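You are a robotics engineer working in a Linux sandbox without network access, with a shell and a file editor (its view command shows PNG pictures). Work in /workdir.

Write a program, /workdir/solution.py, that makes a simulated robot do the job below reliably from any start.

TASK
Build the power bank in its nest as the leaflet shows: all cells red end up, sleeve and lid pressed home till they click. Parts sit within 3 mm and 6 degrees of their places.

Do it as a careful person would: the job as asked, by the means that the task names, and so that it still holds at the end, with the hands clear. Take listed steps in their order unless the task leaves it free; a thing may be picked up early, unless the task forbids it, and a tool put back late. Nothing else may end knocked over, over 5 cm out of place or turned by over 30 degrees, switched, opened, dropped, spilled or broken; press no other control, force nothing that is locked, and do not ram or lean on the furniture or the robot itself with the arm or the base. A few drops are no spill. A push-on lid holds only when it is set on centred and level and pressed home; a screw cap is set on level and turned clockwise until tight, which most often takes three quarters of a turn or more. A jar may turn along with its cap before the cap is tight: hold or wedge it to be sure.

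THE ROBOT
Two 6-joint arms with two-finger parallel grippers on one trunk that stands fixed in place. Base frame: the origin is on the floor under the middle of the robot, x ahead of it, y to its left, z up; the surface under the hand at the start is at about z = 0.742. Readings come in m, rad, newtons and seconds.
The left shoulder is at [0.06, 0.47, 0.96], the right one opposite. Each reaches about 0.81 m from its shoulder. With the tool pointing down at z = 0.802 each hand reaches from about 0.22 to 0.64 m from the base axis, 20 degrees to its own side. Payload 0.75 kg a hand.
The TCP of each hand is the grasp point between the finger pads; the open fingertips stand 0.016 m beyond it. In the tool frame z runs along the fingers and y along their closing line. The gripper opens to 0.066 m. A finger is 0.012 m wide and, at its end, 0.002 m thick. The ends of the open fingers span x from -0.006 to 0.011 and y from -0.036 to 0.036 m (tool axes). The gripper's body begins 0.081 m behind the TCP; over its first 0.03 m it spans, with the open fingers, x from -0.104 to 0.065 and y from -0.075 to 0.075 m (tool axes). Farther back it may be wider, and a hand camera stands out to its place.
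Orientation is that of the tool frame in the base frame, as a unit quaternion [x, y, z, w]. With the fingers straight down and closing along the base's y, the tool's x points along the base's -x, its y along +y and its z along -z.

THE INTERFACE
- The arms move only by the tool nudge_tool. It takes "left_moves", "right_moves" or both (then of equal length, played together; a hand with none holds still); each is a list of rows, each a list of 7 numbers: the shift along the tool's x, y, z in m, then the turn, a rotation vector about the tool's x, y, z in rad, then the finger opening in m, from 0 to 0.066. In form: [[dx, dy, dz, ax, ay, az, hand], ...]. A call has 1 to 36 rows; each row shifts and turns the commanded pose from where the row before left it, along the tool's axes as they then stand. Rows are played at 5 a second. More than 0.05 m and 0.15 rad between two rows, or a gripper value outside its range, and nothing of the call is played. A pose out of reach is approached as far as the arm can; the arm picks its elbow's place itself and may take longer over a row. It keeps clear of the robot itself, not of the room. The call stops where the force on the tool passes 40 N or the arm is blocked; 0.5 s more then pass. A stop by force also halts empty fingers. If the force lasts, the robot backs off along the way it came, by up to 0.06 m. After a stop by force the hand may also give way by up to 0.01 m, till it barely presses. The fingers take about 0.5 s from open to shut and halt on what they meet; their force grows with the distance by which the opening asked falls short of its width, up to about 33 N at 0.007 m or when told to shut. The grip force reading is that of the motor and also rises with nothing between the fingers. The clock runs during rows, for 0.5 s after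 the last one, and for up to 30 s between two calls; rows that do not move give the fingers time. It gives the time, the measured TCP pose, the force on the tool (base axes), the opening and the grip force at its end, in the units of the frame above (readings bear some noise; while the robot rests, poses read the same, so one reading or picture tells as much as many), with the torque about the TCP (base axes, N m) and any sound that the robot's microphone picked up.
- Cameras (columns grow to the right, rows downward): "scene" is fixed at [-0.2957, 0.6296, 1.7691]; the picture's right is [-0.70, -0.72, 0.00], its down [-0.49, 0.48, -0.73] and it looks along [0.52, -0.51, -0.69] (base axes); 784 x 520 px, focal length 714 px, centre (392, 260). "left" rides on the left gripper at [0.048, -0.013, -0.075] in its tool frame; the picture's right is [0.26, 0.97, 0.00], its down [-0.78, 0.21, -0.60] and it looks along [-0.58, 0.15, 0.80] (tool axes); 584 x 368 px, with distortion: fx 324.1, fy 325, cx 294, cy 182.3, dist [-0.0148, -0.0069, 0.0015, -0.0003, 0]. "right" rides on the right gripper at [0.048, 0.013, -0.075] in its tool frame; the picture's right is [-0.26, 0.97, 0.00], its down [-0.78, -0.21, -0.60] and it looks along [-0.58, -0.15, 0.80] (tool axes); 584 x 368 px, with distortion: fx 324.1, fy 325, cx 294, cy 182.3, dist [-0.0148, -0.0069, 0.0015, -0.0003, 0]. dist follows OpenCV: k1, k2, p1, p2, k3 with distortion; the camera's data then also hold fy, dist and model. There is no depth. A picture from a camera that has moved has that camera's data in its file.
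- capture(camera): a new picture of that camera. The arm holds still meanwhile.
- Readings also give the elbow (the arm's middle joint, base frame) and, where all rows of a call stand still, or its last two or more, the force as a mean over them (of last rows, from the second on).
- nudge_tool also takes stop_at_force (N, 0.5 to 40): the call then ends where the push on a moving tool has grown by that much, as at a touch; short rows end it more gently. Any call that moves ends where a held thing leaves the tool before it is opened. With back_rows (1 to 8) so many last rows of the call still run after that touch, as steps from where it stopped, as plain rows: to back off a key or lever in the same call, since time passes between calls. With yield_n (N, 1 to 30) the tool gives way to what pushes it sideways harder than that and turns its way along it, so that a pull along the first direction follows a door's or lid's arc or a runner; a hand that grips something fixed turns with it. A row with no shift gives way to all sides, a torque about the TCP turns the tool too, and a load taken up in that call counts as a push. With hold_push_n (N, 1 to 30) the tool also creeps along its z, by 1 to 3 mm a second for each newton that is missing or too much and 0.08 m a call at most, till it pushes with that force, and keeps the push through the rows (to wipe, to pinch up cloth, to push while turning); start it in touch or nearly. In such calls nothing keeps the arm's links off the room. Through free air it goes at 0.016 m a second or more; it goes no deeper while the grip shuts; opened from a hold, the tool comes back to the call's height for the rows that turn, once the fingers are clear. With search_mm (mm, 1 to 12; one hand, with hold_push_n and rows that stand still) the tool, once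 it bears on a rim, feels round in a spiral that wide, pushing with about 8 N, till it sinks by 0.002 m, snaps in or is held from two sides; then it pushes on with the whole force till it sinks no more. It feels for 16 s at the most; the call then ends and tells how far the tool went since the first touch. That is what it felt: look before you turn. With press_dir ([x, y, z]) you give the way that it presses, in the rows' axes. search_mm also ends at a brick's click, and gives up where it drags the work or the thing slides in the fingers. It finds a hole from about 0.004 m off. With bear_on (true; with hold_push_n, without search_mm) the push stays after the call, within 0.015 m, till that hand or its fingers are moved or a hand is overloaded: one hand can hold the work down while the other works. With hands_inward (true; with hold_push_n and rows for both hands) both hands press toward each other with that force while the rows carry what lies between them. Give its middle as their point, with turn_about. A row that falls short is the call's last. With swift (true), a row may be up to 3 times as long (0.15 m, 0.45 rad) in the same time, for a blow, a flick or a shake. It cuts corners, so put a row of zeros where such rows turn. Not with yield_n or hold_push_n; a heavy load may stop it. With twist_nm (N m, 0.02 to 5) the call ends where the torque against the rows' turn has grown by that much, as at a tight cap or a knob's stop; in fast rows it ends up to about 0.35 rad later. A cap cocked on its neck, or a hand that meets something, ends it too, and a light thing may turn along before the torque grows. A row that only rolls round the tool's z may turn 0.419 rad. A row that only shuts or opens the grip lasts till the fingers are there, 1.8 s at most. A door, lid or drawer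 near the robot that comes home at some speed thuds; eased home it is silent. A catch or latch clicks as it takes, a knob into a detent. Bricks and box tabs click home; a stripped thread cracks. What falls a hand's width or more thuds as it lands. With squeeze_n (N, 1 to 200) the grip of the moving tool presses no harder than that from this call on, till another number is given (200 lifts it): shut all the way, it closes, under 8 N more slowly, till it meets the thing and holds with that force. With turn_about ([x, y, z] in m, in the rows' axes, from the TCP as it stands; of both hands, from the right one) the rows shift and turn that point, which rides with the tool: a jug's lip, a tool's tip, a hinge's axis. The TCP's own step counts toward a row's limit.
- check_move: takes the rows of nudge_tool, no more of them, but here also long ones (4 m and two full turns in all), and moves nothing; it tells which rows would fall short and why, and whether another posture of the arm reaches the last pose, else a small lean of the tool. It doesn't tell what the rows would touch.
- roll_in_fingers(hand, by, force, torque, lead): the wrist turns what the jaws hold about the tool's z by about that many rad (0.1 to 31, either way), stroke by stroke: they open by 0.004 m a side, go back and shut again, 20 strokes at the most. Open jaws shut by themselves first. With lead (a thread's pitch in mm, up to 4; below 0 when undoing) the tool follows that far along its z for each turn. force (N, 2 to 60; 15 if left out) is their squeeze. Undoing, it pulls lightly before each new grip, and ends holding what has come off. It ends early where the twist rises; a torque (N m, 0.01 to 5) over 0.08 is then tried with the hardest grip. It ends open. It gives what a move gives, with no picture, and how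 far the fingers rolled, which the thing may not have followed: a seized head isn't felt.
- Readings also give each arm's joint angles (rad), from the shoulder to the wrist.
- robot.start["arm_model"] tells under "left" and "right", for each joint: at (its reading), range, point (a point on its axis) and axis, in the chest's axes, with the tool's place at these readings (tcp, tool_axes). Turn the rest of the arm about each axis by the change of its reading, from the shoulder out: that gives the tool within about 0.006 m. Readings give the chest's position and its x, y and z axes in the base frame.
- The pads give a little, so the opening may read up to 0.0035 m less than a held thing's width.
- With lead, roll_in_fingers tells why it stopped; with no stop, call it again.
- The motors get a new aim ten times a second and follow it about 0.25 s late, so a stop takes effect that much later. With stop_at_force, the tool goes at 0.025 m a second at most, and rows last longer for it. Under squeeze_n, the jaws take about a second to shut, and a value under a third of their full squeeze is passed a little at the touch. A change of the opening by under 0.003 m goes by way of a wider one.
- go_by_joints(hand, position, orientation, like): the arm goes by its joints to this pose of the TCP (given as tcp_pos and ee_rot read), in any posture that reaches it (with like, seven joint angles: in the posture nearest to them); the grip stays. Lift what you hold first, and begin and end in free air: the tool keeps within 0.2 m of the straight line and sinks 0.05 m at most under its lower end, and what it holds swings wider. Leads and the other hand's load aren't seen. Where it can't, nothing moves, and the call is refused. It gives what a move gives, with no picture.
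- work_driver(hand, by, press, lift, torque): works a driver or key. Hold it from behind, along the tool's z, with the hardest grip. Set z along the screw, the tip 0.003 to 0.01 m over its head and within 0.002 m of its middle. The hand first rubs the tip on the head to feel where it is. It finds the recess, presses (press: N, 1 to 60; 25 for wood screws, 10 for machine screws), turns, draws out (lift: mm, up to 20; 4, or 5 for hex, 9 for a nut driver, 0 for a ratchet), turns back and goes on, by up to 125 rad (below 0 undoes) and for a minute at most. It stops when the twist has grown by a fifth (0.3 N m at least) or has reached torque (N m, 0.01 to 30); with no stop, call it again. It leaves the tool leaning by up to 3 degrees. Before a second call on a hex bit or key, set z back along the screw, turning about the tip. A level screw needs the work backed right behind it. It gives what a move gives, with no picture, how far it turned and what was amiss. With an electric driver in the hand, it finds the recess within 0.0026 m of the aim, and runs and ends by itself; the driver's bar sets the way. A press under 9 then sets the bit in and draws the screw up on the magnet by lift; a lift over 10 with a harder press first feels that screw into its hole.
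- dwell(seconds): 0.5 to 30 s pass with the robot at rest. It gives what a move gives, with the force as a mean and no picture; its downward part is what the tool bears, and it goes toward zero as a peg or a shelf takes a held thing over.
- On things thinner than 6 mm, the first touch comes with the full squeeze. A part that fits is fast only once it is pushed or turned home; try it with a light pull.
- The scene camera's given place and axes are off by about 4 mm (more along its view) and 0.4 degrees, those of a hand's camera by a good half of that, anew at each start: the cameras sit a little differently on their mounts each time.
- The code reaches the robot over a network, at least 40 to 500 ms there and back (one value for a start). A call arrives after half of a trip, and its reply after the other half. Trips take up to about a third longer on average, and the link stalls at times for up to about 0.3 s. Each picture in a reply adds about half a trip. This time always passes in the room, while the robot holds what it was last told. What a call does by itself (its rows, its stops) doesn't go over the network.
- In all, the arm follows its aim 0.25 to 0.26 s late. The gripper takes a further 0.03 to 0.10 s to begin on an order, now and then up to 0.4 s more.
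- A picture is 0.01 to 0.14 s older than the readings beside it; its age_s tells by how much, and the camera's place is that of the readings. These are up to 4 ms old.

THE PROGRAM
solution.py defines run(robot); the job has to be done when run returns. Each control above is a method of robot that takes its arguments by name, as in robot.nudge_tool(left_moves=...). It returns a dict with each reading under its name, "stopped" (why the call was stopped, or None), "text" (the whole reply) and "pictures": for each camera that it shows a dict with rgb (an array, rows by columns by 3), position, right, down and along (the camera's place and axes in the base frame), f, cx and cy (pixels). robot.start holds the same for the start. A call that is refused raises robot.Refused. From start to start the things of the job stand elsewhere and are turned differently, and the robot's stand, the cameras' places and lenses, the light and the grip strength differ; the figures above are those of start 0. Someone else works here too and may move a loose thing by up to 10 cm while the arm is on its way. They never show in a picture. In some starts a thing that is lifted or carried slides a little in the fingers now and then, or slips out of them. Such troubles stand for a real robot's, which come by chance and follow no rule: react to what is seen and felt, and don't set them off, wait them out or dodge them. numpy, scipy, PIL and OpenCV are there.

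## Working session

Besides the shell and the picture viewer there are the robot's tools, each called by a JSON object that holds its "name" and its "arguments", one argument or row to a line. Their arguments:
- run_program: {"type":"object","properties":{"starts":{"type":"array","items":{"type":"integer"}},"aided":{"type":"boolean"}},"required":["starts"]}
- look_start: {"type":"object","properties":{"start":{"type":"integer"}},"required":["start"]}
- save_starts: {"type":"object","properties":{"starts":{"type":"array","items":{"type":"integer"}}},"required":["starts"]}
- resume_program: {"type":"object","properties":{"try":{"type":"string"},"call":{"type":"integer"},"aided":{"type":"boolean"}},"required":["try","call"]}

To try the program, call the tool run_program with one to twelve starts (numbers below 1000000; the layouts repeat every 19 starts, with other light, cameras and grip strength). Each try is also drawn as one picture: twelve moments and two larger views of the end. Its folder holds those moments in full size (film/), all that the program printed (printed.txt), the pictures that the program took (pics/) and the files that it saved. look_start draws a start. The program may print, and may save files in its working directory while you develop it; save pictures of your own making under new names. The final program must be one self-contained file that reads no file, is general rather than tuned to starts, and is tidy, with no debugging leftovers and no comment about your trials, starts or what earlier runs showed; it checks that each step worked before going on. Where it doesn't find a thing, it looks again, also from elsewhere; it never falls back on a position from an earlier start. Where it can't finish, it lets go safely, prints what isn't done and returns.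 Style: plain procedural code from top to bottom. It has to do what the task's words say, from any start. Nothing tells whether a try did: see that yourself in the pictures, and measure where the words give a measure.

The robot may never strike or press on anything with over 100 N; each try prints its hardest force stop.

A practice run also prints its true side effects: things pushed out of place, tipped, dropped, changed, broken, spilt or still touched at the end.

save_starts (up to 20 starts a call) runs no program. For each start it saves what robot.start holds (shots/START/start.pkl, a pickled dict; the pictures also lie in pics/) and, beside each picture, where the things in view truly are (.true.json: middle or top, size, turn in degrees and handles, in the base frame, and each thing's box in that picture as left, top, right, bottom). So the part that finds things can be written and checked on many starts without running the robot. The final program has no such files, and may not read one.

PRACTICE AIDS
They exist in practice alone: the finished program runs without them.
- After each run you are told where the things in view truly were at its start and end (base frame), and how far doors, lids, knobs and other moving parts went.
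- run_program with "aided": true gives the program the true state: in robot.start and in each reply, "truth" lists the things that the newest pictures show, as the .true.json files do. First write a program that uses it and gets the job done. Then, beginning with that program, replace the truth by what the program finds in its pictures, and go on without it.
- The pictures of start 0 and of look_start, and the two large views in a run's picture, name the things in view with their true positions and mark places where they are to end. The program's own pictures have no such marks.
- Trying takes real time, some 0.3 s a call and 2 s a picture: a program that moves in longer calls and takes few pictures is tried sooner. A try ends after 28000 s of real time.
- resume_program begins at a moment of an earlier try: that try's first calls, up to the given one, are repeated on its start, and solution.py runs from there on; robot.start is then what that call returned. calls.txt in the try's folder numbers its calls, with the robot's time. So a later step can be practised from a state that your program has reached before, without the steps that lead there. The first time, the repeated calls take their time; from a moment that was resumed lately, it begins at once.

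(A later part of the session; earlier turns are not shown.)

```bash
cd /workdir; cat src/o_main.py
```

```text
# ----------------------------------------------------------------------------
# The job.
# ----------------------------------------------------------------------------

ORDER = ("cap", "green", "cage", *["cell"] * 6, "blue", "red", "button", "sleeve", "lid")
LATCHING = ("sleeve", "lid")
MOST_LEGS = 24
TIP_OVERS = ((0.55, 2), (0.72, 2), (0.72, 15), (0.82, 28), (0.85, 42))  # share of the steepest lean, and drop in mm


def begin(robot):
    """The records of both arms and of all things. Each camera's mount is trued up on its own fingers."""
    names = [name for kind in KINDS for name in ([f"cell {k + 1}" for k in range(6)] if kind == "cell" else [kind])]
    job = Record(robot=robot, reply=robot.start, arms={}, things=[], clicks=0, pops=0, setbacks=0,
                 faced=[], hints=[], followed=[], dice=np.random.default_rng(0),
                 spread=block_diag(ARM_SPREAD, ARM_SPREAD, np.zeros((6 * len(names) + 6,) * 2)),
                 mat=np.zeros(GROUND.shape[:2], bool), unseen=np.ones(GROUND.shape[:2]))
    for k, name in enumerate(names + ["leaflet"]):
        sort = name.split()[0]
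        job.things.append(Record(name=name, kind=sort, pose=None, holder=None, built=False, fallen=False,
                                 slot=48 + 6 * k, **vars(KINDS.get(sort) or kind(leaflet_shape(), "pale"))))
    job.named = {thing.name: thing for thing in job.things}
    for k, hand in enumerate(HANDS):
        joints = joints_read(robot.start, hand)
        mount = inv(tool_at(hand, joints)) @ view_of(robot.start["pictures"][hand]).stated
        job.arms[hand] = Record(hand=hand, slot=24 * k, joints=joints, zeros=np.zeros(6), mount=mount,
                                stated_mount=mount, base=np.eye(4), wobble=np.zeros(6), aim=joints,
                                aim_known=False, opening=WIDE_OPEN, gap=robot.start[hand + "_opening"],
                                fence=WORK_AREA[1, 0], sticks=False, drag=0)
    for arm in job.arms.values():
        view = take_view(job, arm)
        track(job, view, Record(form=view.jaws, pose=np.eye(4), holder=arm, slot=None, fair=0.6, good=0.6), [])
        arm.tint = finger_tint(view)
    return job


def seats_for(job, sort):
    base, _, entry, lifts = SEATS[sort]
    return [site(job.named[base], offset, entry * MM, lift * MM, lift / 8)
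            for offset in free_seats(job, sort) for lift in lifts]


def seat_under(job, thing):
    """The free seat that a part is in or right over, if there is one."""
    return min((place for place in seats_for(job, thing.kind) if size(miss_of_place(thing, place)[:2]) < 12 * MM),
               key=lambda place: size(miss_of_place(thing, place)[:2]), default=None)


def room_on_mat(job, thing, points):
    """How far points are from the edge of the bare mat, and from all things but this one."""
    def indices(points):
        return np.moveaxis(points[..., :2] - GROUND[0, 0, :2], -1, 0) / PITCH

    free = np.uint8(job.mat)
    taken = np.round(indices(cloud_of(other for other in known(job) if other is not thing))).astype(int)
    free[tuple(np.clip(taken.T, 0, np.array(free.shape) - 1).T)] = 0
    room = cv2.distanceTransform(np.pad(free, 1), cv2.DIST_L2, 5)[1:-1, 1:-1] * PITCH
    return map_coordinates(room, indices(points), order=1)


def spots_for(job, thing, R=np.eye(3), count=12, drop=0.0, cost=0.0):
    """Places on the bare mat, away from the nest, where a thing that is turned by R can be set down or dropped."""
    stance = resting(thing.form, R)
    half = np.abs(apply(stance, thing.form["corners"]))[:, :2].max(axis=0)
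    if drop:
        half = np.maximum(half, thing.form["high"][:2]) + 4 * MM + 0.2 * drop
    footprint = np.array(list(itertools.product(*np.linspace(-half, half, 5).T, [0])))
    points, yaws = GROUND[job.mat], np.arange(0, 360 / (thing.folds if R[2, 2] == 1 else 1), 30) * DEG
    spots = np.c_[np.repeat(points[:, :2], len(yaws), axis=0), np.tile(yaws, len(points))]
    room = room_on_mat(job, thing, laid_out(spots, footprint)).min(axis=1).reshape(-1, len(yaws))
    away = np.linalg.norm(points - job.named["nest"].pose[:3, 3], axis=1, keepdims=True) - size(half)
    costs = 3 * np.maximum(1 - room / (45 * MM), 0) + 3 * np.maximum(1 - away / 0.14, 0)
    scores = (room > 14 * MM) * (away > 70 * MM) * (away < 0.39) / (1 + costs + 5 * np.abs(points[:, 1:2]))
    return [site(None, level(points[k], yaws[i]) @ stance, drop, drop, cost + costs[k, i])
            for k in best_apart(points * (1, 1, 0), scores.mean(axis=1), 45 * MM, count)
            for i in np.flatnonzero(scores[k])]


def tip_overs(job, thing):
    """Places where a part that has fallen over is let go leaning, so that it falls upright."""
    axis, half = ((1, 0, 0), thing.width / 2) if on_its_side(thing) else ((0, 1, 0), thing.form["high"][0])
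    steepest = np.array(axis) * np.arctan2(half, thing.height / 2)
    return [place for rank, (share, drop) in enumerate(TIP_OVERS) for side in (SIDES if thing.folds == 1 else (1,))
            for place in spots_for(job, thing, turn(side * share * steepest), 4, drop * MM, 2 + 2 * rank)]


def on_nest(job, thing):
    local = apply(inv(job.named["nest"].pose) @ pose_of(thing), thing.cloud)
    return (np.abs(local[:, :2]) < (52 * MM, 45 * MM)).all(axis=1).any()


def way_for(job, thing, to_seat, obstacles=None):
    """The next leg toward a thing's seat, or else toward a spot where it stands upright and out of the way."""
    upright, lying = spots_for(job, thing), []
    if is_lying(thing) and thing.kind == "cell":
        lying = spots_for(job, thing, LYING[:3, :3])
    elif is_lying(thing):
        to_seat, upright = False, upright + tip_overs(job, thing)
        angles = (90, -90) if thing.height > 5 * MM else (180,)
        lying = [place for angle in angles for place in spots_for(job, thing, about_y(angle * DEG), 6)]
    goals, spots = (seats_for(job, thing.kind), upright + lying) if to_seat else (upright, lying)
    if not goals or width_of(thing) > WIDE_OPEN - 6 * MM:
        return None
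    best = None
    for rank, lean in enumerate([np.eye(4), *leans_for(thing)]):
        if not best or best.cost > RELAY_COST * (1 + rank + is_lying(thing)):
            leg = plan(job, thing, goals, spots, obstacles or known(job), lean)
            if leg:
                leg.cost += RELAY_COST * (min(rank, 0.5) if is_lying(thing) else rank)
            best = cheapest([best, leg])
    return best and Record(**vars(best), thing=thing, to_seat=to_seat)


def way_back(thing):
    """The leg that puts a held thing back where it came from."""
    return Record(arm=thing.holder, thing=thing, spin=np.eye(4), place=site(None, thing.origin, 2 * MM, 2 * MM))


def way_down(job, thing):
    return way_for(job, thing, False) or way_back(thing)


def hindrance(job, leg):
    """The loose thing that is most in the way of the hand on this leg."""
    def room(other):
        jaws, cloud = jaws_shape(round(opening_for(leg.thing) / MM)), cloud_of([other])
        return min(distance_to(form, T, cloud) for form in (HAND, jaws) for T in (leg.thing.pose @ leg.grip, leg.tool))

    return min((other for other in loose_things(job) if other is not leg.thing), key=room, default=None)


def cheapest(legs):
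    return min(filter(None, legs), key=lambda leg: leg.cost, default=None)


def next_leg(job, sort):
    """What to move next so that a thing of this sort gets built in."""
    for thing in known(job):
        if thing.holder:
            to_seat = thing.kind == sort and job.setbacks % 2 == 0
            return to_seat and way_for(job, thing, True) or way_down(job, thing)
    loose = loose_things(job)
    astray = [thing for thing in loose if is_lying(thing) or on_nest(job, thing)]
    leg = cheapest(way_for(job, thing, thing.kind == sort) for thing in astray)
    if leg:
        return leg
    wanted = [thing for thing in loose if thing.kind == sort]
    leg = cheapest(way_for(job, thing, True) for thing in wanted)
    if not leg or leg.cost > 2 * RELAY_COST:
        fixed = [thing for thing in known(job) if thing.built or not thing.width]
        free = cheapest(way_for(job, thing, True, fixed) for thing in wanted)
        if free and (not leg or leg.cost > free.cost + RELAY_COST):
            return way_for(job, hindrance(job, free), False) or leg
    return leg


def sits_in(thing, T, place):
    """Whether a thing at T is down in its seat."""
    local = inv(pose_at(place)) @ T
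    height, tilt = {"cell": (5, 6), "button": (2, 7), "sleeve": (8, 3), "lid": (3.2, 3)}.get(thing.kind, (2, 2.5))
    middle = apply(local, thing.form["middle"]) - thing.form["middle"]
    return size(middle[:2]) < 2.5 * MM and middle[2] < height * MM and tilt_of(local) < tilt * DEG


def face_top(job, thing):
    return face(job, middle_of(thing) + thing.form["middle"][2] * UP, 0.17 + thing.form["radius"], thing)


def inspect(job, arm, thing, place):
    """Makes sure that a thing sits in its seat: it has to fit the picture there about as well as
    anywhere near. If in doubt, it is looked at from a second and a third side."""
    snug = free_axes(thing, pose_at(place), (0.6, 0.6, 0.3), 0.3, 0.8)
    for _ in range(3):
        view = look(job, arm, [*landmarks(job, place), thing])
        blinds, free_fit = blinds_for(job, view, thing), view.fits[thing.name]
        if thing.kind == "cell" and confirmed(view, thing) and red_end_seen(view, thing.pose, blinds) == False:
            turn_ends(job, thing)
            raise Trouble("the cell is the wrong way up")
        fits = filter(None, (free_fit, locate(view, thing.form, pose_at(place), 2 * snug, blinds)))
        if thing.built or confirmed(view, thing) and any(
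                fit.support > free_fit.support - 0.04 and sits_in(thing, fit.pose, place) for fit in fits):
            believe_on(job, thing, place.base, place.offset, snug)
            track(job, view, thing, blinds)
            thing.built, thing.seat = True, place
            return
        doubt(job, thing, free_axes(thing, thing.pose, 1.5, 2, 2))
        arm = face_top(job, thing) or arm
    raise Trouble(f"the {thing.kind} does not sit in its place")


def hangs_by_its_rim(thing):
    """Whether a tall part has slid so far down in the fingers that they are about to lose it."""
    return thing.kind in ("cage", "sleeve") and not thing.lay and apply(inv(thing.pose), TIP)[2] > thing.height - 6 * MM


def carry(job, leg):
    thing, arm = leg.thing, leg.arm
    if not thing.holder:
        pick_up(job, arm, thing, leg.grip)
        leg = way_back(thing) if hangs_by_its_rim(thing) else way_for(job, thing, leg.to_seat) or leg
    clicks = job.clicks
    try:
        put_down(job, arm, thing, leg.place, leg.spin)
        if leg.place.base and thing.kind == "sleeve":
            press_home(job, arm, clicks, PUSHES[-1])
            if job.clicks == clicks and miss_of_place(thing, leg.place)[2] < -3 * MM:
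                raise Trouble("the sleeve does not go down")
    except Trouble:
        if not (job.clicks > clicks and seat_under(job, thing) and grips(arm, thing)):
            raise
    let_go(job, arm, thing, leg.place)
    thing.built, thing.seat = job.clicks > clicks, leg.place
    if leg.place.base:
        inspect(job, arm, thing, leg.place)
    elif leg.place.lift:
        lose(job, thing)
    elif not confirmed(take_stock(job, arm), thing):
        raise Trouble(f"the {thing.kind} does not stand where it was put")


def settle(job, sort):
    """Sees to a part that has come to lie in its seat, or has caught on its rim; tells whether there is one."""
    for thing in loose_things(job):
        place = thing.kind == sort and not is_lying(thing) and seat_under(job, thing)
        if place and sits_in(thing, thing.pose, place):
            arm = face_top(job, thing)
        elif place and sort == "green":
            way = miss_of_place(thing, place) + 15 * MM * thing.pose[:3, 2]
            arm = slide(job, thing, [unit(way * (1, 1, 0)) * (size(miss_of_place(thing, place)[:2]) + 3 * MM)])
            doubt(job, place.base, spread_of((1, 1, 0.1), (0.1, 0.1, 1)))
            believe_on(job, thing, place.base, place.offset, spread_of(2.5, (3, 3, 2)))
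        else:
            continue
        if arm:
            inspect(job, arm, thing, place)
            return True
    return False


def square_up(job, board, button):
    """Setting the button down may twist the red board on its pins, so far that the lid would catch
    on it. The jaws, closed on the board where it lies, turn it back."""
    for _ in range(3):
        doubt(job, board, spread_of((0.5, 0.5, 0), (0, 0, 2.5)))
        arm = face_top(job, board)
        if not (arm and confirmed(look(job, arm, [job.named["nest"], board]), board)):
            continue
        if abs(yaw_of(inv(pose_at(board.seat)) @ board.pose)) < 1.5 * DEG:
            return
        believe_on(job, board, board.seat.base, board.seat.offset, spread_of(0.3, 0.3))
        leg = plan(job, board, [board.seat], [], known(job), np.eye(4))
        if leg:
            reach_round(job, leg.arm, board, leg.grip)
            for opening in (board.width - 4 * MM, opening_for(board)):
                set_opening(job, leg.arm, opening, squeeze_n=SQUEEZE)
            rise(job, leg.arm, HOVER)
            set_opening(job, leg.arm, WIDE_OPEN)
            doubt(job, board, spread_of((1, 1, 0), (0, 0, 1.5)))
            believe_on(job, button, board, button.seat.offset, free_axes(button, button.pose, 1, 2, 2))
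            button.built = False
            inspect(job, leg.arm, button, button.seat)


def clutter_on_mat(job):
    """Points where the mat is covered by something that is not known."""
    outlines, _ = cv2.findContours(np.uint8(job.mat), cv2.RETR_EXTERNAL, cv2.CHAIN_APPROX_SIMPLE)
    whole = cv2.convexHull(max(outlines, key=cv2.contourArea))
    covered = cv2.fillConvexPoly(np.zeros(job.mat.shape, "u1"), whole, 1) & ~job.mat
    points = GROUND[cv2.erode(covered, np.ones((3, 3))) > 0]
    return points[KDTree(cloud_of(known(job))[:, :2]).query(points[:, :2])[0] > PITCH]


def way_out(job, thing):
    """Shifts, along two lines at most, that take a thing past what is round it to where the
    hand, which widens like a funnel, has more room and an easy reach."""
    body, middle = apply(thing.pose, thing.form["corners"]), middle_of(thing)
    clouds = [cloud_of([other]) for other in known(job) if other is not thing] + [clutter_on_mat(job)]
    clouds = [cloud[np.linalg.norm(cloud - middle, axis=1) < 0.25] for cloud in clouds]
    sides, around = ConvexHull(body[:, :2]).equations, some_of(np.vstack(clouds), 2000)
    outside = [cloud[cloud[:, 2] < body[:, 2].max() + 3 * MM, :2] @ sides[:, :2].T + sides[:, 2] for cloud in clouds]

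    @lru_cache(None)
    def rooms(x, y):
        return np.array([(part - sides[:, :2] @ (x, y)).max(axis=1).min(initial=0) for part in outside if len(part)])

    def gain(way):
        end = middle + sum(way)
        funnel = np.linalg.norm(around[:, :2] - end[:2], axis=1) - 0.7 * np.minimum(around[:, 2] - TABLE, 0.09)
        return funnel.min(initial=thing.width / 2 + 25 * MM) - 0.5 * max(abs(end[0] - 0.4) - 0.1, 0) - 2 * MM * len(way)

    steps = [25 * MM * about_z(heading * DEG)[:, 0] for heading in range(0, 360, 15)]
    ways = [[first] * m + [second] * n for first in steps for second in steps for m in range(5) for n in (1, 2)]
    for way in sorted(ways, key=lambda way: job.dice.normal(-gain(way), 0.3 * MM * job.setbacks)):
        if all((rooms(x, y) > rooms(0, 0) - 3 * MM).all() for x, y, _ in np.cumsum(np.repeat(way, 3, 0) / 3, 0)):
            return way
    raise Trouble(f"the {thing.kind} is hemmed in")


def is_threaded(job, thing):
    """Whether something that is built in reaches well into a thing, and would be dragged along with it."""
    local, margin = apply(inv(thing.pose), cloud_of(built_things(job))), np.array([4, 4, 0]) * MM
    return ((local > thing.form["low"] + margin) & (local < thing.form["high"] - margin)).all(axis=1).any()


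def work_loose(job, sort):
    """Where no way is found for a part, it is in turn looked at anew, and drawn to a better place."""
    for thing in [thing for thing in loose_things(job) if thing.kind == sort][:1]:
        if job.setbacks % 2 and is_sure(thing) and not is_threaded(job, thing):
            slide(job, thing, way_out(job, thing))
            thing.fallen = True
            lose(job, thing)
        else:
            unsettle(job, thing)


def get_ready(job):
    """Notices a thing that has left the fingers, and takes the hands out from among the things."""
    for arm in job.arms.values():
        thing = load_of(job, arm)
        if thing and not grips(arm, thing):
            thing.fallen, place = True, seat_under(job, thing)
            if place:
                spread = free_axes(thing, pose_at(place), 2, 3, 2)
                believe_on(job, thing, place.base, raised(place.offset, 3 * MM), spread)
                unsettle(job, thing)
            else:
                lose(job, thing)
        get_clear(job, arm)


def make_fast(job):
    """Presses on lid and sleeve, as far as they are on, till each is held by its catch; tells whether they are.
    Pressing the lid may pop the sleeve's catch open, so the sleeve comes last."""
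    presses = [(press, job.named[sort]) for press, sort in ((press_lid, "lid"), (press_sleeve, "sleeve"))
               if job.named[sort].built]
    for most, (press, thing) in itertools.product((11, 14, 17), presses):
        if job.clicks - job.pops < len(presses):
            try:
                get_ready(job)
                press(job, thing, most)
            except Trouble as trouble:
                print(f"Setback: {trouble}.")
    return job.clicks - job.pops >= len(presses)


def built_things(job):
    return sorted((thing for thing in job.things if thing.built), key=lambda thing: ORDER.index(thing.kind))


def knocked_off(job):
    """Whether two pictures show that the part that was built in last has left its seat; it is then given up as lost."""
    parts = [thing for thing in job.things if thing.width]
    if not built_things(job) or job.clicks or any(thing.pose is None or thing.holder for thing in parts):
        return False
    top = built_things(job)[-1]
    for _ in range(2):
        arm = face_top(job, top)
        fit = arm and look(job, arm, [job.named["nest"], top]).fits[top.name]
        if not fit or fit.counts or fit.shown < 0.6:
            return False
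    top.built, top.fallen = False, True
    lose(job, top)
    return True


def build_in(job, sort):
    """Gets one more thing of this sort into its seat, unless the one before has to be done again.
    Tells whether the work can go on."""
    done, clicks, stuck, jammed, job.setbacks = len(built_things(job)), job.clicks, 0, False, 0
    for _ in range(MOST_LEGS):
        leg = None
        try:
            get_ready(job)
            at_hand = any(thing.kind == sort and not thing.built for thing in known(job))
            search(job, 8 if at_hand and job.named["nest"].pose is not None else 30)
            if job.named["nest"].pose is None:
                return False
            if job.setbacks and knocked_off(job):
                return True
            if job.setbacks % 4 == 3 or jammed and job.clicks == clicks or not settle(job, sort):
                leg = next_leg(job, sort)
                stuck = 0 if leg else stuck + 1
                if not leg:
                    work_loose(job, sort)
                    raise Trouble(f"no way is found to take the {sort} to its place")
                carry(job, leg)
            if sort == "button" and job.named[sort].built:
                square_up(job, job.named["red"], job.named[sort])
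        except Trouble as trouble:
            print(f"Setback: {trouble}.")
            job.setbacks += 1
            for thing in loose_things(job):
                if thing is leg.thing if leg else thing.kind == sort and seat_under(job, thing):
                    unsettle(job, thing)
        if len(built_things(job)) > done:
            if make_fast(job) or job.clicks > clicks:
                return True
            job.named[sort].built, jammed = False, True
            unsettle(job, job.named[sort])
        if stuck > 5:
            break
    return False


def stands_in_nest(job):
    """Whether the bank, judged by its lid, has stayed in its place under the pressing."""
    lid = job.named["lid"]
    for _ in range(3):
        with contextlib.suppress(Trouble):
            arm = face(job, middle_of(lid), 0.25, lid)
            if arm and confirmed(look(job, arm, [job.named["nest"], lid]), lid):
                local = inv(job.named["nest"].pose) @ lid.pose
                if size(local[:2, 3]) < 3 * MM and size(local[:3, 0] - (1, 0, 0)) + tilt_of(local) < 6 * DEG:
                    return True
    return False


def finish(job):
    """Sets down whatever is still held, and takes both hands away."""
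    for arm in job.arms.values():
        for _ in range(3):
            with contextlib.suppress(Trouble):
                get_ready(job)
                if load_of(job, arm):
                    carry(job, way_down(job, load_of(job, arm)))
                park(job, arm)


def build(job):
    """Builds the parts in, one after the other; tells what is not done."""
    for _ in range(2 * len(ORDER)):
        if len(built_things(job)) == len(ORDER) or not build_in(job, ORDER[len(built_things(job))]):
            break
    left = list(ORDER[len(built_things(job)):])
    if not left and job.clicks - job.pops < len(LATCHING):
        left.append("a catch has not clicked")
    if not left and not stands_in_nest(job):
        left.append("the bank does not stand true in its nest")
    return left


def run(robot):
    job = begin(robot)
    survey(job)
    search(job)
    left = build(job)
    finish(job)
    print(f"Not done: {', '.join(left)}." if left else "The power bank is built; sleeve and lid have clicked.")
```

```bash
cd /workdir; cat src/n_handle.py; sed -n 45,196p src/e_vision.py
```

```text
# ----------------------------------------------------------------------------
# Handling: picking up, lowering into a place, letting go.
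# ----------------------------------------------------------------------------

SQUEEZE = 32
LIGHT_PUSH = 4 * MM
PUSHES = (1, 1.5, 2, 3.5, 5, 6, 7, 8, 9, 10, 11, 12.5, 14, 15.5, 17)
FEEL_ROUND = np.array([(0, 0, 0), (0, 0, 0), (1, 0, 0), (-1, 0, 0), (0, 1, 0), (0, -1, 0)]) * 1.2 * MM


def lower(job, arm, miss_of, until, entry=-np.inf, within=0.9 * MM):
    """Lowers the tool till it is `until` above its goal or is held up, steering by the miss that
    `miss_of` tells. Above the height `entry` it is in free air, and goes no lower till the
    level miss is small enough for the height that is left. Steering makes the tool sag, so it ends
    once the tool is too low. Gives the height that it has got to."""
    height, stuck, waits = -miss_of()[2], 0, 0
    for _ in range(80):
        miss = miss_of()
        sunk, height = height + miss[2], -miss[2]
        free = height > entry
        if free and sunk > MM:
            arm.drag = np.clip(bearing(arm), 0, 8 * MM)
        pressed = bearing(arm) - arm.drag
        stuck = stuck + 1 if pressed > 0.6 * LIGHT_PUSH and sunk < 0.4 * MM else 0
        to_go = height - (max(entry, until) if height > entry - 2 * MM else until)
        wait = free and waits < 14 and size(miss[:2]) > within + np.clip(0.2 * (to_go - 3 * MM), 0, 2.5 * MM)
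        if stuck > 3 or height < until + (-1.5 if wait else 0.5) * MM:
            break
        sink = min(np.clip(0.5 * to_go, 2.5 * MM, 8 * MM), height - until + 0.5 * MM) * (not wait)
        steer(job, arm, miss, max(min(sink, LIGHT_PUSH * (1 + free) - pressed), -MM), free)
        waits += wait
    return -miss_of()[2]


def come_down_to(job, arm, tool):
    follow(job, arm, [motor_angles(arm, tool)], stride=15 * MM)


def grips(arm, thing):
    return abs(arm.gap - width_of(thing) + MM) < 3 * MM


def check_table(job, arm, thing, close=False):
    """Makes sure that whatever shows in the picture has stayed where it was. From `close` by, the thing has to show."""
    expected = [(other, other.pose) for other in known(job) if other is thing or other.kind in KINDS and is_sure(other)]
    view = take_stock(job, arm)
    fit = view.fits.get(thing.name)
    missed = not thing.built and not confirmed(view, thing) and (close or fit and fit.shown > 0.6)
    for other, T in expected:
        gone = other.pose is None or other is thing and missed
        if gone or size(step_between(T, other.pose) / np.repeat([20 * MM, 20 * DEG], 3)) > 1:
            raise Trouble(f"the {other.kind} is not where it was")


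def reach_round(job, arm, thing, grip):
    """Takes the open fingers down to either side of a thing."""
    def miss():
        return apply(thing.pose @ grip, TIP) - apply(tool_pose(arm), TIP)

    clear = max(apply(thing.pose, thing.form["corners"])[:, 2].max() - apply(thing.pose @ grip, TIP)[2], 0)
    arm.opening = WIDE_OPEN
    travel(job, arm, raised(thing.pose @ grip, clear + HOVER))
    doubt(job, thing, free_axes(thing, thing.pose, (3, 3, 0.5), 0.3, 3))
    check_table(job, arm, thing)
    come_down_to(job, arm, raised(thing.pose @ grip, clear + 28 * MM))
    come_down_to(job, arm, raised(thing.pose @ grip, clear + 14 * MM))
    check_table(job, arm, thing, close=True)
    arm.opening = opening_for(thing)
    by_touch = apply(thing.pose @ grip, TIP)[2] < MAT + 2 * MM and is_thin(thing)
    height = lower(job, arm, miss, *((-3 * MM, 2 * MM) if by_touch else (0,)), within=1.2 * MM)
    for other in [job.named["stand"], *loose_things(job)]:
        if other.pose is not None and other is not thing and size(middle_of(other) - middle_of(thing)) < 0.2:
            doubt(job, other, free_axes(other, other.pose, (1.2, 1.2, 0.1), 0.2, 1))
    if height > (3.5 if by_touch else 2) * MM:
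        raise Trouble(f"the fingers do not get round the {thing.kind}")


def grasp(job, arm, thing, grip):
    reach_round(job, arm, thing, grip)
    set_opening(job, arm, 0, squeeze_n=SQUEEZE)
    if not grips(arm, thing):
        set_opening(job, arm, max(opening_for(thing), arm.gap + 6 * MM))
        raise Trouble(f"the {thing.kind} is not in the fingers")
    take_hold(job, arm, thing)


def pick_up(job, arm, thing, grip):
    grasp(job, arm, thing, grip)
    rise(job, arm, HOVER)
    get_clear(job, arm)
    check_load(job, arm, thing)


def take_hold(job, arm, thing):
    """The jaws centre the thing and square it to their closing line; the rest stays as it was seen."""
    middle = pose(UP * thing.height / 2)
    held = inv(tool_pose(arm)) @ thing.pose @ middle
    axis = held[:3, 2 if thing.folds == ROUND or on_its_side(thing) else 1]
    squared = unit(axis * ((1, 0, 1) if thing.folds == ROUND else (0, 1, 0)))
    held = moved(held, np.r_[0, -held[1, 3], 0, np.cross(axis, squared)])
    held, thing.lay, thing.origin = held @ inv(middle), is_lying(thing), thing.pose
    believe(job, thing, held, spread_of((0, 0.3, 0), (0.4, 0, 0.4)) + slide_in_jaws(held, 1, 1.5), arm)


def slide_in_jaws(held, shift, angle):
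    """The covariance of a slide along the pads, and of a swing about the line between them."""
    X = carried_to(TIP, held[:3, 3])
    return X @ spread_of((shift, 0.05, shift), (0.05, angle, 0.05)) @ X.T


def allow_for_swing(job, view, thing):
    """Starts a held thing's estimate anew if the picture shows it clearly slid or swung in the fingers."""
    def fit_at(swing, sunk, shift, angle):
        held = pose(TIP - sunk * unit(tool[2, :3] * (1, 0, 1)), about_y(swing * DEG)) @ pose(-TIP) @ thing.pose
        spread = axes @ slide_in_jaws(held, shift, angle) @ axes.T + spread_of(0.4, 0.4)
        return locate(view, thing.form, tool @ held, spread, blinds, 2)

    tool, blinds = tool_pose(view.arm), blinds_for(job, view, thing)
    axes = np.kron(np.eye(2), tool[:3, :3])
    steady, guesses = fit_at(0, 0, 0.8, 1.5), [(swing, 0) for swing in (0, -5, 5, -10, 10, -16, 16)]
    if not steady or steady.support < thing.good:
        guesses += [(0, sunk) for sunk in np.arange(8 * MM, thing.height / 2, 8 * MM)]
    swung = max(filter(None, (fit_at(*guess, 2.5, 2.5) for guess in guesses)),
                key=lambda fit: fit.evidence, default=None)
    if swung and swung.support > thing.fair and (not steady or swung.evidence > steady.evidence + 12):
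        held = inv(tool) @ swung.pose
        believe(job, thing, held, spread_of(0.3, 0.4) + slide_in_jaws(held, 1, 1.5), view.arm)


def check_load(job, arm, thing, others=()):
    """Sees how the thing now sits in the fingers; tells whether the picture showed that."""
    if not grips(arm, thing):
        raise Trouble(f"the {thing.kind} is no longer in the fingers")
    for shift, angle, leeway in ((0.5, 1, 0), (2, 3, 0.12)):
        view = look(job, arm, others)
        allow_for_swing(job, view, thing)
        doubt(job, thing, slide_in_jaws(thing.pose, shift, angle))
        fit = track(job, view, thing, blinds_for(job, view, thing), leeway)
        if fit and fit.counts:
            return True
    return False


def landmarks(job, place):
    nest = job.named["nest"]
    return [nest] + [place.base] * (place.base is not nest) if place.base else []


def miss_of_place(thing, place):
    return pose_at(place)[:3, 3] - pose_of(thing)[:3, 3]


def tips_above(arm, thing):
    """How far the fingertips are above a thing's top."""
    return lowest_of([(jaws_shape(round(arm.gap / MM)), tool_pose(arm))]) - apply(thing.pose, UP * thing.height)[2]


def put_down(job, arm, thing, place, spin):
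    """Lowers the held thing into a place. Where it meets the rim, it is lifted and tried a little aside.
    A thing that is let go above the rim has to be high enough for the opening fingers to miss that."""
    def tool_goal():
        return pose_at(place) @ spin @ inv(thing.pose)

    def miss():
        return miss_of_place(thing, place) + aside

    def check():
        if not check_load(job, arm, thing, around) and place.base:
            raise Trouble(f"the {thing.kind} does not show in the fingers")

    around, clicks = landmarks(job, place), job.clicks
    seated = max(place.lift + MM, 2 * MM) if place.base else place.lift + 6 * MM
    for base in around[1:]:
        doubt(job, base, spread_of((0.3, 0.3, 0.1), (0.1, 0.1, 0.3)))
    travel(job, arm, raised(tool_goal(), place.entry + HOVER))
    check()
    come_down_to(job, arm, raised(tool_goal(), place.entry + 30 * MM))
    for aside in FEEL_ROUND:
        come_down_to(job, arm, raised(tool_goal(), place.entry + 17 * MM))
        check()
        if place.base:
            lower(job, arm, miss, max(place.entry + 6 * MM, place.lift + 3 * MM), within=1.5 * MM)
            look(job, arm, [thing, *around])
        height = lower(job, arm, miss, place.lift or -MM, place.entry, 0.9 * MM if place.base else 5 * MM)
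        if place.lift > place.entry:
            look(job, arm, [thing, *around])
            height = lower(job, arm, miss, place.lift, place.entry, 0.4 * MM)
            if abs(height - place.lift) < 3 * MM and tips_above(arm, place.base) > 0.8 * MM:
                return
        elif height < max(seated, place.entry - 4 * MM) or job.clicks > clicks:
            return
        seated = min(seated, height - 0.8 * MM)
        rise(job, arm, 28 * MM)
    raise Trouble(f"the {thing.kind} does not go into its place")


def press_home(job, arm, clicks, most):
    """Pushes harder and harder till there have been more than `clicks` clicks, or up to the force `most`.
    It goes no further than it must, because an overloaded catch pops open again."""
    anchor = arm.joints
    for force in PUSHES:
        if job.clicks == clicks and force <= most:
            bear_down(job, arm, anchor, force)


def let_go(job, arm, thing, place):
    """Eases the grip, then opens as wide as there is room, with the arm slack so that it does not spring aside.
    Above a rim it opens no more than it must, since a fingertip that has sagged inside would push the rim away."""
    if not place.lift or thing.built:
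        slacken(job, arm)
    tool, cloud = tool_pose(arm), cloud_of(known(job))
    openings = [opening_for(thing, margin * MM) for margin in (8 if place.base else 30, 6, 4.5, 3.2, 1.5)]
    rooms = [distance_to(jaws_shape(round(opening / MM)), tool, cloud, 2 * MM) for opening in openings]
    spread = free_axes(thing, pose_at(place), 2.5, 3, 2)
    if place.base:
        believe_on(job, thing, place.base, place.offset, spread)
    else:
        believe(job, thing, raised(pose_of(thing), place.offset[2, 3] - pose_of(thing)[2, 3]), spread)
    send(job, arm, np.zeros((2, 6)), squeeze_n=3)
    set_opening(job, arm, openings[-1])
    opening = openings[np.argmax(np.array(rooms) >= min(1.5 * MM, rooms[-1]))]
    if opening > arm.opening + 3 * MM and place.lift <= place.entry:
        set_opening(job, arm, opening)
    rise(job, arm, HOVER)
    set_opening(job, arm, WIDE_OPEN)


def way_to_point(job, thing, top, way, slants, rolls):
    """The best arm and tool pose, of those with these angles, for the shut fingertips to touch the point
    `top` of a thing and to go on by the offsets `way`."""
    turns = [about_z(heading * DEG) @ about_y(np.pi - slant * DEG) @ about_z(roll * DEG)
             for heading in range(0, 360, 10) for slant in slants for roll in rolls]
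    tools = np.array([pose(apply(thing.pose, top) - R @ TIP, R) for R in turns])
    options = [(cost, arm, tool) for arm in job.arms.values() for cost, tool in zip(
        posture_cost(arm, pose(way[-1]) @ tools) + posture_cost(arm, raised(tools, HOVER)), tools)]
    cloud, best, least = cloud_of(other for other in known(job) if other is not thing), None, np.inf
    for cost, arm, tool in sorted(options, key=lambda option: option[0]):
        for offset in way:
            if cost < least:
                cost += crowding(arm, thing, moved(thing.pose, offset), moved(tool, offset + 3 * MM * UP), 0, cloud)
        best, least = ((arm, tool), cost) if cost < least else (best, least)
    return best


def point_at(job, thing, top, way=np.zeros((1, 3))):
    """Takes the shut fingertips to just over the point `top` of a thing; gives the arm."""
    found = (way_to_point(job, thing, top, way, range(0, 31, 15), (0, 180))
             or way_to_point(job, thing, top, way, range(20, 71, 10), range(0, 360, 30)))
    if not found:
        raise Trouble(f"the fingers cannot get at the {thing.kind}")
    arm, tool = found
    arm.opening = WIDE_OPEN
    travel(job, arm, raised(tool, HOVER))
    check_table(job, arm, thing)
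    arm.opening = 0
    come_down_to(job, arm, raised(pose(apply(thing.pose, top) - tool[:3, :3] @ TIP, tool[:3, :3]), 18 * MM))
    lower(job, arm, lambda: apply(thing.pose, top) - apply(tool_pose(arm), TIP), 3.5 * MM, 3.5 * MM, 1.5 * MM)
    return arm


def lift_off(job, arm):
    """The shoulder alone takes the fingertips off what they bear on, so that they do not drag it."""
    slacken(job, arm)
    follow(job, arm, [arm.joints - np.eye(6)[1] * 0.012], stride=6 * MM)
    rise(job, arm, HOVER)
    set_opening(job, arm, WIDE_OPEN)


def slide(job, thing, shifts):
    """Drags a thing with the fingertips, which bear on it lightly, till they have made each of the shifts
    or are held up; gives the arm."""
    points, way = apply(thing.pose, thing.cloud) - middle_of(thing), np.cumsum([np.zeros(3), *shifts], axis=0)
    top = thing.cloud[np.argmax(points[:, 2] - np.linalg.norm(points[:, :2], axis=1))]
    arm = point_at(job, thing, top, way)
    for shift in shifts:
        lower(job, arm, lambda: (apply(thing.pose, top) - apply(tool_pose(arm), TIP)) * UP, -12 * MM, np.inf)
        goal = tool_pose(arm)[:3, 3] + shift
        for _ in range(int(size(shift) / (3 * MM)) + 5):
            if (goal - tool_pose(arm)[:3, 3]) @ shift > 0:
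                shift_aim(job, arm, 3 * MM * unit(shift) + 0.5 * (bearing(arm) - arm.drag - LIGHT_PUSH) * UP)
    lift_off(job, arm)
    return arm


def press_lid(job, lid, most):
    """Presses on the lid between its openings. Held in the jaws, it would jerk the sleeve off its catch."""
    clicks = job.clicks
    arm = point_at(job, lid, np.array([0, 3 * MM, lid.height]))
    try:
        press_home(job, arm, clicks, most)
    finally:
        lift_off(job, arm)


def press_sleeve(job, sleeve, most):
    """Grips the sleeve where it stands and presses it down; a push on the lid does not make its catch take."""
    leg, clicks = plan(job, sleeve, [sleeve.seat], [], known(job), np.eye(4)), job.clicks
    if not leg:
        raise Trouble("the fingers cannot get at the sleeve")
    grasp(job, leg.arm, sleeve, leg.grip)
    try:
        press_home(job, leg.arm, clicks, most)
    finally:
        let_go(job, leg.arm, sleeve, sleeve.seat)
    u, v = (np.clip(pixels[..., k] + 0.5, 0, image.shape[-1 - k] - 1).astype(int) for k in (0, 1))
    return image[(*layer, v, u)]


def unhidden(view, points, blinds):
    """Which points lie in the picture and behind none of the blinds: (shape, pose, growth)."""
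    eye = view.pose[:3, 3]
    seen = in_picture(view, project(view, points))
    nearer = points + 1.5 * MM * unit(eye - points)
    for form, T, grow in blinds:
        middle = apply(T, form["middle"]) - eye
        rays = nearer - eye
        along = np.clip(rays @ middle / (rays * rays).sum(axis=1), 0, 1)
        near = seen & (np.linalg.norm(rays * along[:, None] - middle, axis=1) < form["radius"] + grow)
        if near.any():
            seen[near] = ~hidden(form, T, eye, nearer[near], grow)
    return seen


def visible_edges(view, form, T, blinds):
    """The shape's edge rows that the camera can see, and their share of all that face it. On a shape
    that stands on edge or is seen edge on, either side of an edge may be the brighter."""
    eye = apply(inv(T), view.pose[:3, 3])
    rows = edges_seen_from(form, eye)
    rows = rows[~hidden(form, np.eye(4), eye, rows[:, :3])]
    rows[:, 9] *= (abs(T[2, 2]) > 0.6) & (np.abs(unit(eye - rows[:, :3])[:, 2]) > 0.2)
    seen = unhidden(view, apply(T, rows[:, :3]), blinds)
    return rows[seen], seen.sum() / max(len(seen), 1)


def outline(view, rows, T):
    """Edge rows in the picture: pixels, inward normals, and the pixels' motion per step of the pose."""
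    points, axes = apply(T, rows[:, :3]), view.pose[:3, :3]
    p = (points - view.pose[:3, 3]) @ axes
    flow = (axes.T[:2] - (p[:, :2] / p[:, 2:])[:, :, None] * axes[:, 2]) * (view.focal / p[:, 2:])[:, :, None]
    tangent = np.einsum("nij,nj->ni", flow, rows[:, 3:6] @ T[:3, :3].T)
    inward = np.einsum("nij,nj->ni", flow, rows[:, 6:9] @ T[:3, :3].T)
    normal = unit(np.c_[-tangent[:, 1], tangent[:, 0]])
    normal[(normal * inward).sum(axis=1) < 0] *= -1
    motion = np.concatenate([flow, np.cross((points - T[:3, 3])[:, None], flow)], axis=2)
    return project(view, points), normal, motion


def nearest_edges(view, pixels, normal, inside, reach):
    """For each pixel: how far along its normal the best edge lies, and how distinct it is (0 to 1)."""
    s = np.arange(-reach - 1.5, reach + 1.6, 0.5)
    across = pixels[:, None] + s[:, None] * normal[:, None]
    profile = sum(sample(view.light, across + k * normal[:, None, ::-1] * (1, -1)) for k in (-1.2, 0, 1.2)) / 3
    profile *= 255 / GAMMA * profile.mean(axis=(1, 2), keepdims=True) ** (1 / GAMMA - 1)
    slope = profile[:, 2:] - profile[:, :-2]
    strength = np.sqrt((slope * slope).mean(axis=2))
    middle = strength[:, 1:-1]
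    peak = (middle >= strength[:, :-2]) & (middle > strength[:, 2:]) & (middle > view.faint)
    peak &= inside[:, None] * slope[:, 1:-1].mean(axis=2) > -0.3 * middle
    score = peak * middle / (middle + 8) * np.exp(-0.5 * (s[2:-2] / (0.6 * reach)) ** 2)
    i, k = np.arange(len(pixels)), score.argmax(axis=1)
    before, at, after = strength[i, k], strength[i, k + 1], strength[i, k + 2]
    offset = s[k + 2] + np.clip(0.25 * (before - after) / np.minimum(before - 2 * at + after, -1e-6), -0.5, 0.5)
    return offset, (score[i, k] > 0) * (at / (at + 3 * view.faint)) ** 2


def evidence_maps(view, slack):
    """Per bearing, how surely an edge that brightens that way lies within `slack` pixels of each pixel."""
    if not view.evidence:
        smooth = cv2.GaussianBlur(view.rgb.astype("f4"), (0, 0), 0.8)
        gx, gy = (cv2.Sobel(smooth, cv2.CV_32F, *d, scale=1 / 8) for d in ((1, 0), (0, 1)))
        xx, yy, xy = (cv2.transform(g, np.full((1, 3), 1 / 3)) for g in (gx * gx, gy * gy, gx * gy))
        strength, angle = np.sqrt(xx + yy), 0.5 * np.arctan2(2 * xy, xx - yy)
        c, s = np.cos(angle), np.sin(angle)
        here = np.indices(angle.shape, dtype="f4")
        beside = [cv2.remap(strength, here[1] + k * c, here[0] + k * s, cv2.INTER_LINEAR) for k in (1, -1)]
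        ridge = (strength >= np.maximum(*beside)) * strength ** 2 / (strength ** 2 + (2.5 * view.faint) ** 2)
        brightens = (gx.mean(axis=2) * c + gy.mean(axis=2) * s) / (strength + 1e-6)
        maps = []
        for a in np.arange(BEARINGS) * 2 * np.pi / BEARINGS:
            agree = c * float(np.cos(a)) + s * float(np.sin(a))
            maps.append(ridge * np.clip(8 * np.abs(agree) - 6.7, 0, 1) * (agree * brightens > -0.3))
        view.evidence[0] = (np.array(maps) * 255).astype("u1")
    if slack not in view.evidence:
        disc = cv2.getStructuringElement(cv2.MORPH_ELLIPSE, (2 * slack + 1, 2 * slack + 1))
        maps = np.array([cv2.GaussianBlur(cv2.dilate(m, disc), (0, 0), 0.6 * slack) for m in view.evidence[0]])
        maps[:, (0, -1)] = maps[:, :, (0, -1)] = 0
        view.evidence[slack] = np.r_[maps, np.maximum(maps, np.roll(maps, BEARINGS // 2, axis=0))]
    return view.evidence[slack]


def likely_poses(view, rows, T, spread, count):
    """Scores a grid of poses within the covariance `spread` of T; gives the best as (score, pose)."""
    rows = some_of(rows, 90)
    pixels, normal, motion = outline(view, rows, T)
    root = np.linalg.cholesky(spread + 1e-12 * np.eye(6))
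    across = np.einsum("ni,nij->nj", normal, motion) @ root
    _, sway, ways = np.linalg.svd(across / np.sqrt(len(rows)), full_matrices=False)
    pitch = 1.2
    while np.prod(2 * np.round(2.6 * sway / pitch) + 1) > 12000:
        pitch *= 1.15
    axes = [np.arange(-n, n + 1) * pitch / max(s, 1e-9) for s, n in zip(sway, np.round(2.6 * sway / pitch))]
    grid = np.stack(np.meshgrid(*axes), axis=-1).reshape(-1, len(axes))
    grid = grid[(grid * grid).sum(axis=1) < 3.3 ** 2]
    steps = grid @ ways @ root.T
    maps = evidence_maps(view, int(min(round(pitch), 5)))
    bearing = np.arctan2(normal[:, 1], normal[:, 0]) + np.pi * (rows[:, 9] == DARKER)
    layer = np.round(bearing * BEARINGS / (2 * np.pi)).astype(int) % BEARINGS + BEARINGS * (rows[:, 9] == EITHER)
    evidence = pick(maps, pixels + np.tensordot(steps, motion, (1, 2)), layer)
    score = evidence @ rows[:, 10] / (255 * rows[:, 10].sum()) - 0.004 * (grid * grid).sum(axis=1)
    best = []
    while len(best) < count and score.max() > 0:
        k = score.argmax()
        best.append((score[k], moved(T, steps[k])))
        score[np.linalg.norm((grid - grid[k]) * sway, axis=1) < 2.1 * pitch] = 0
    return best


def refine(view, form, start, T, spread, blinds, reaches=(3.5, 2.5, 2.0, 1.5)):
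    """Fits a shape from `start`, held near T by the covariance `spread`; None if too little of it shows.

    The answer gives the pose, the share of the visible edges that the picture bears out (support), how
    many more it bears out than not (evidence), and its knowledge of the pose as a matrix and a gradient."""
    hold, fitted = np.linalg.inv(spread + 1e-12 * np.eye(6)), start
    for i, reach in enumerate(reaches):
        if i % 2 == 0:
            rows, shown = visible_edges(view, form, fitted, blinds)
        if len(rows) < 12:
            return None
        pixels, normal, motion = outline(view, rows, fitted)
        offset, distinct = nearest_edges(view, pixels, normal, rows[:, 9], reach)
        J, step = np.einsum("ni,nij->nj", normal, motion), np.zeros(6)
        for scale in (reach, reach / 2, reach / 3):
            weight = distinct * rows[:, 10] / (1 + ((offset - J @ step) / scale) ** 2) ** 2
            weight /= 0.25 ** 2 + 0.04 ** 2 * weight.sum()
            knowledge = J.T @ (J * weight[:, None])
            step = np.linalg.solve(knowledge + hold, J.T @ (weight * offset) + hold @ step_between(fitted, T))
        fitted, miss = moved(fitted, step), offset - J @ step
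    borne = np.minimum(distinct / 0.2, 1) / (1 + (miss / 0.7) ** 4)
    away = step_between(T, fitted)
    return Record(pose=fitted, support=borne @ rows[:, 10] / rows[:, 10].sum(), shown=shown,
                  evidence=(2 * borne - 1) @ rows[:, 10], knowledge=knowledge,
                  gradient=J.T @ (weight * miss), surprise=np.sqrt(away @ hold @ away))


def locate(view, form, T, spread, blinds, tries=3):
    """The best fit of a shape that is expected at T with the covariance `spread`, or None."""
    rows, _ = visible_edges(view, form, T, blinds)
    if len(rows) < 12:
        return None
    _, normal, motion = outline(view, rows, T)
    J = np.einsum("ni,nij->nj", normal, motion)
    starts = [T]
    if np.einsum("ni,ij,nj->", J, spread, J) / len(J) > 1.2 ** 2:
        starts += [start for _, start in likely_poses(view, rows, T, spread, tries)]
    fits = [refine(view, form, start, T, spread, blinds) for start in starts]
    return max(filter(None, fits), key=lambda fit: fit.support - 0.004 * fit.surprise ** 2, default=None)
```

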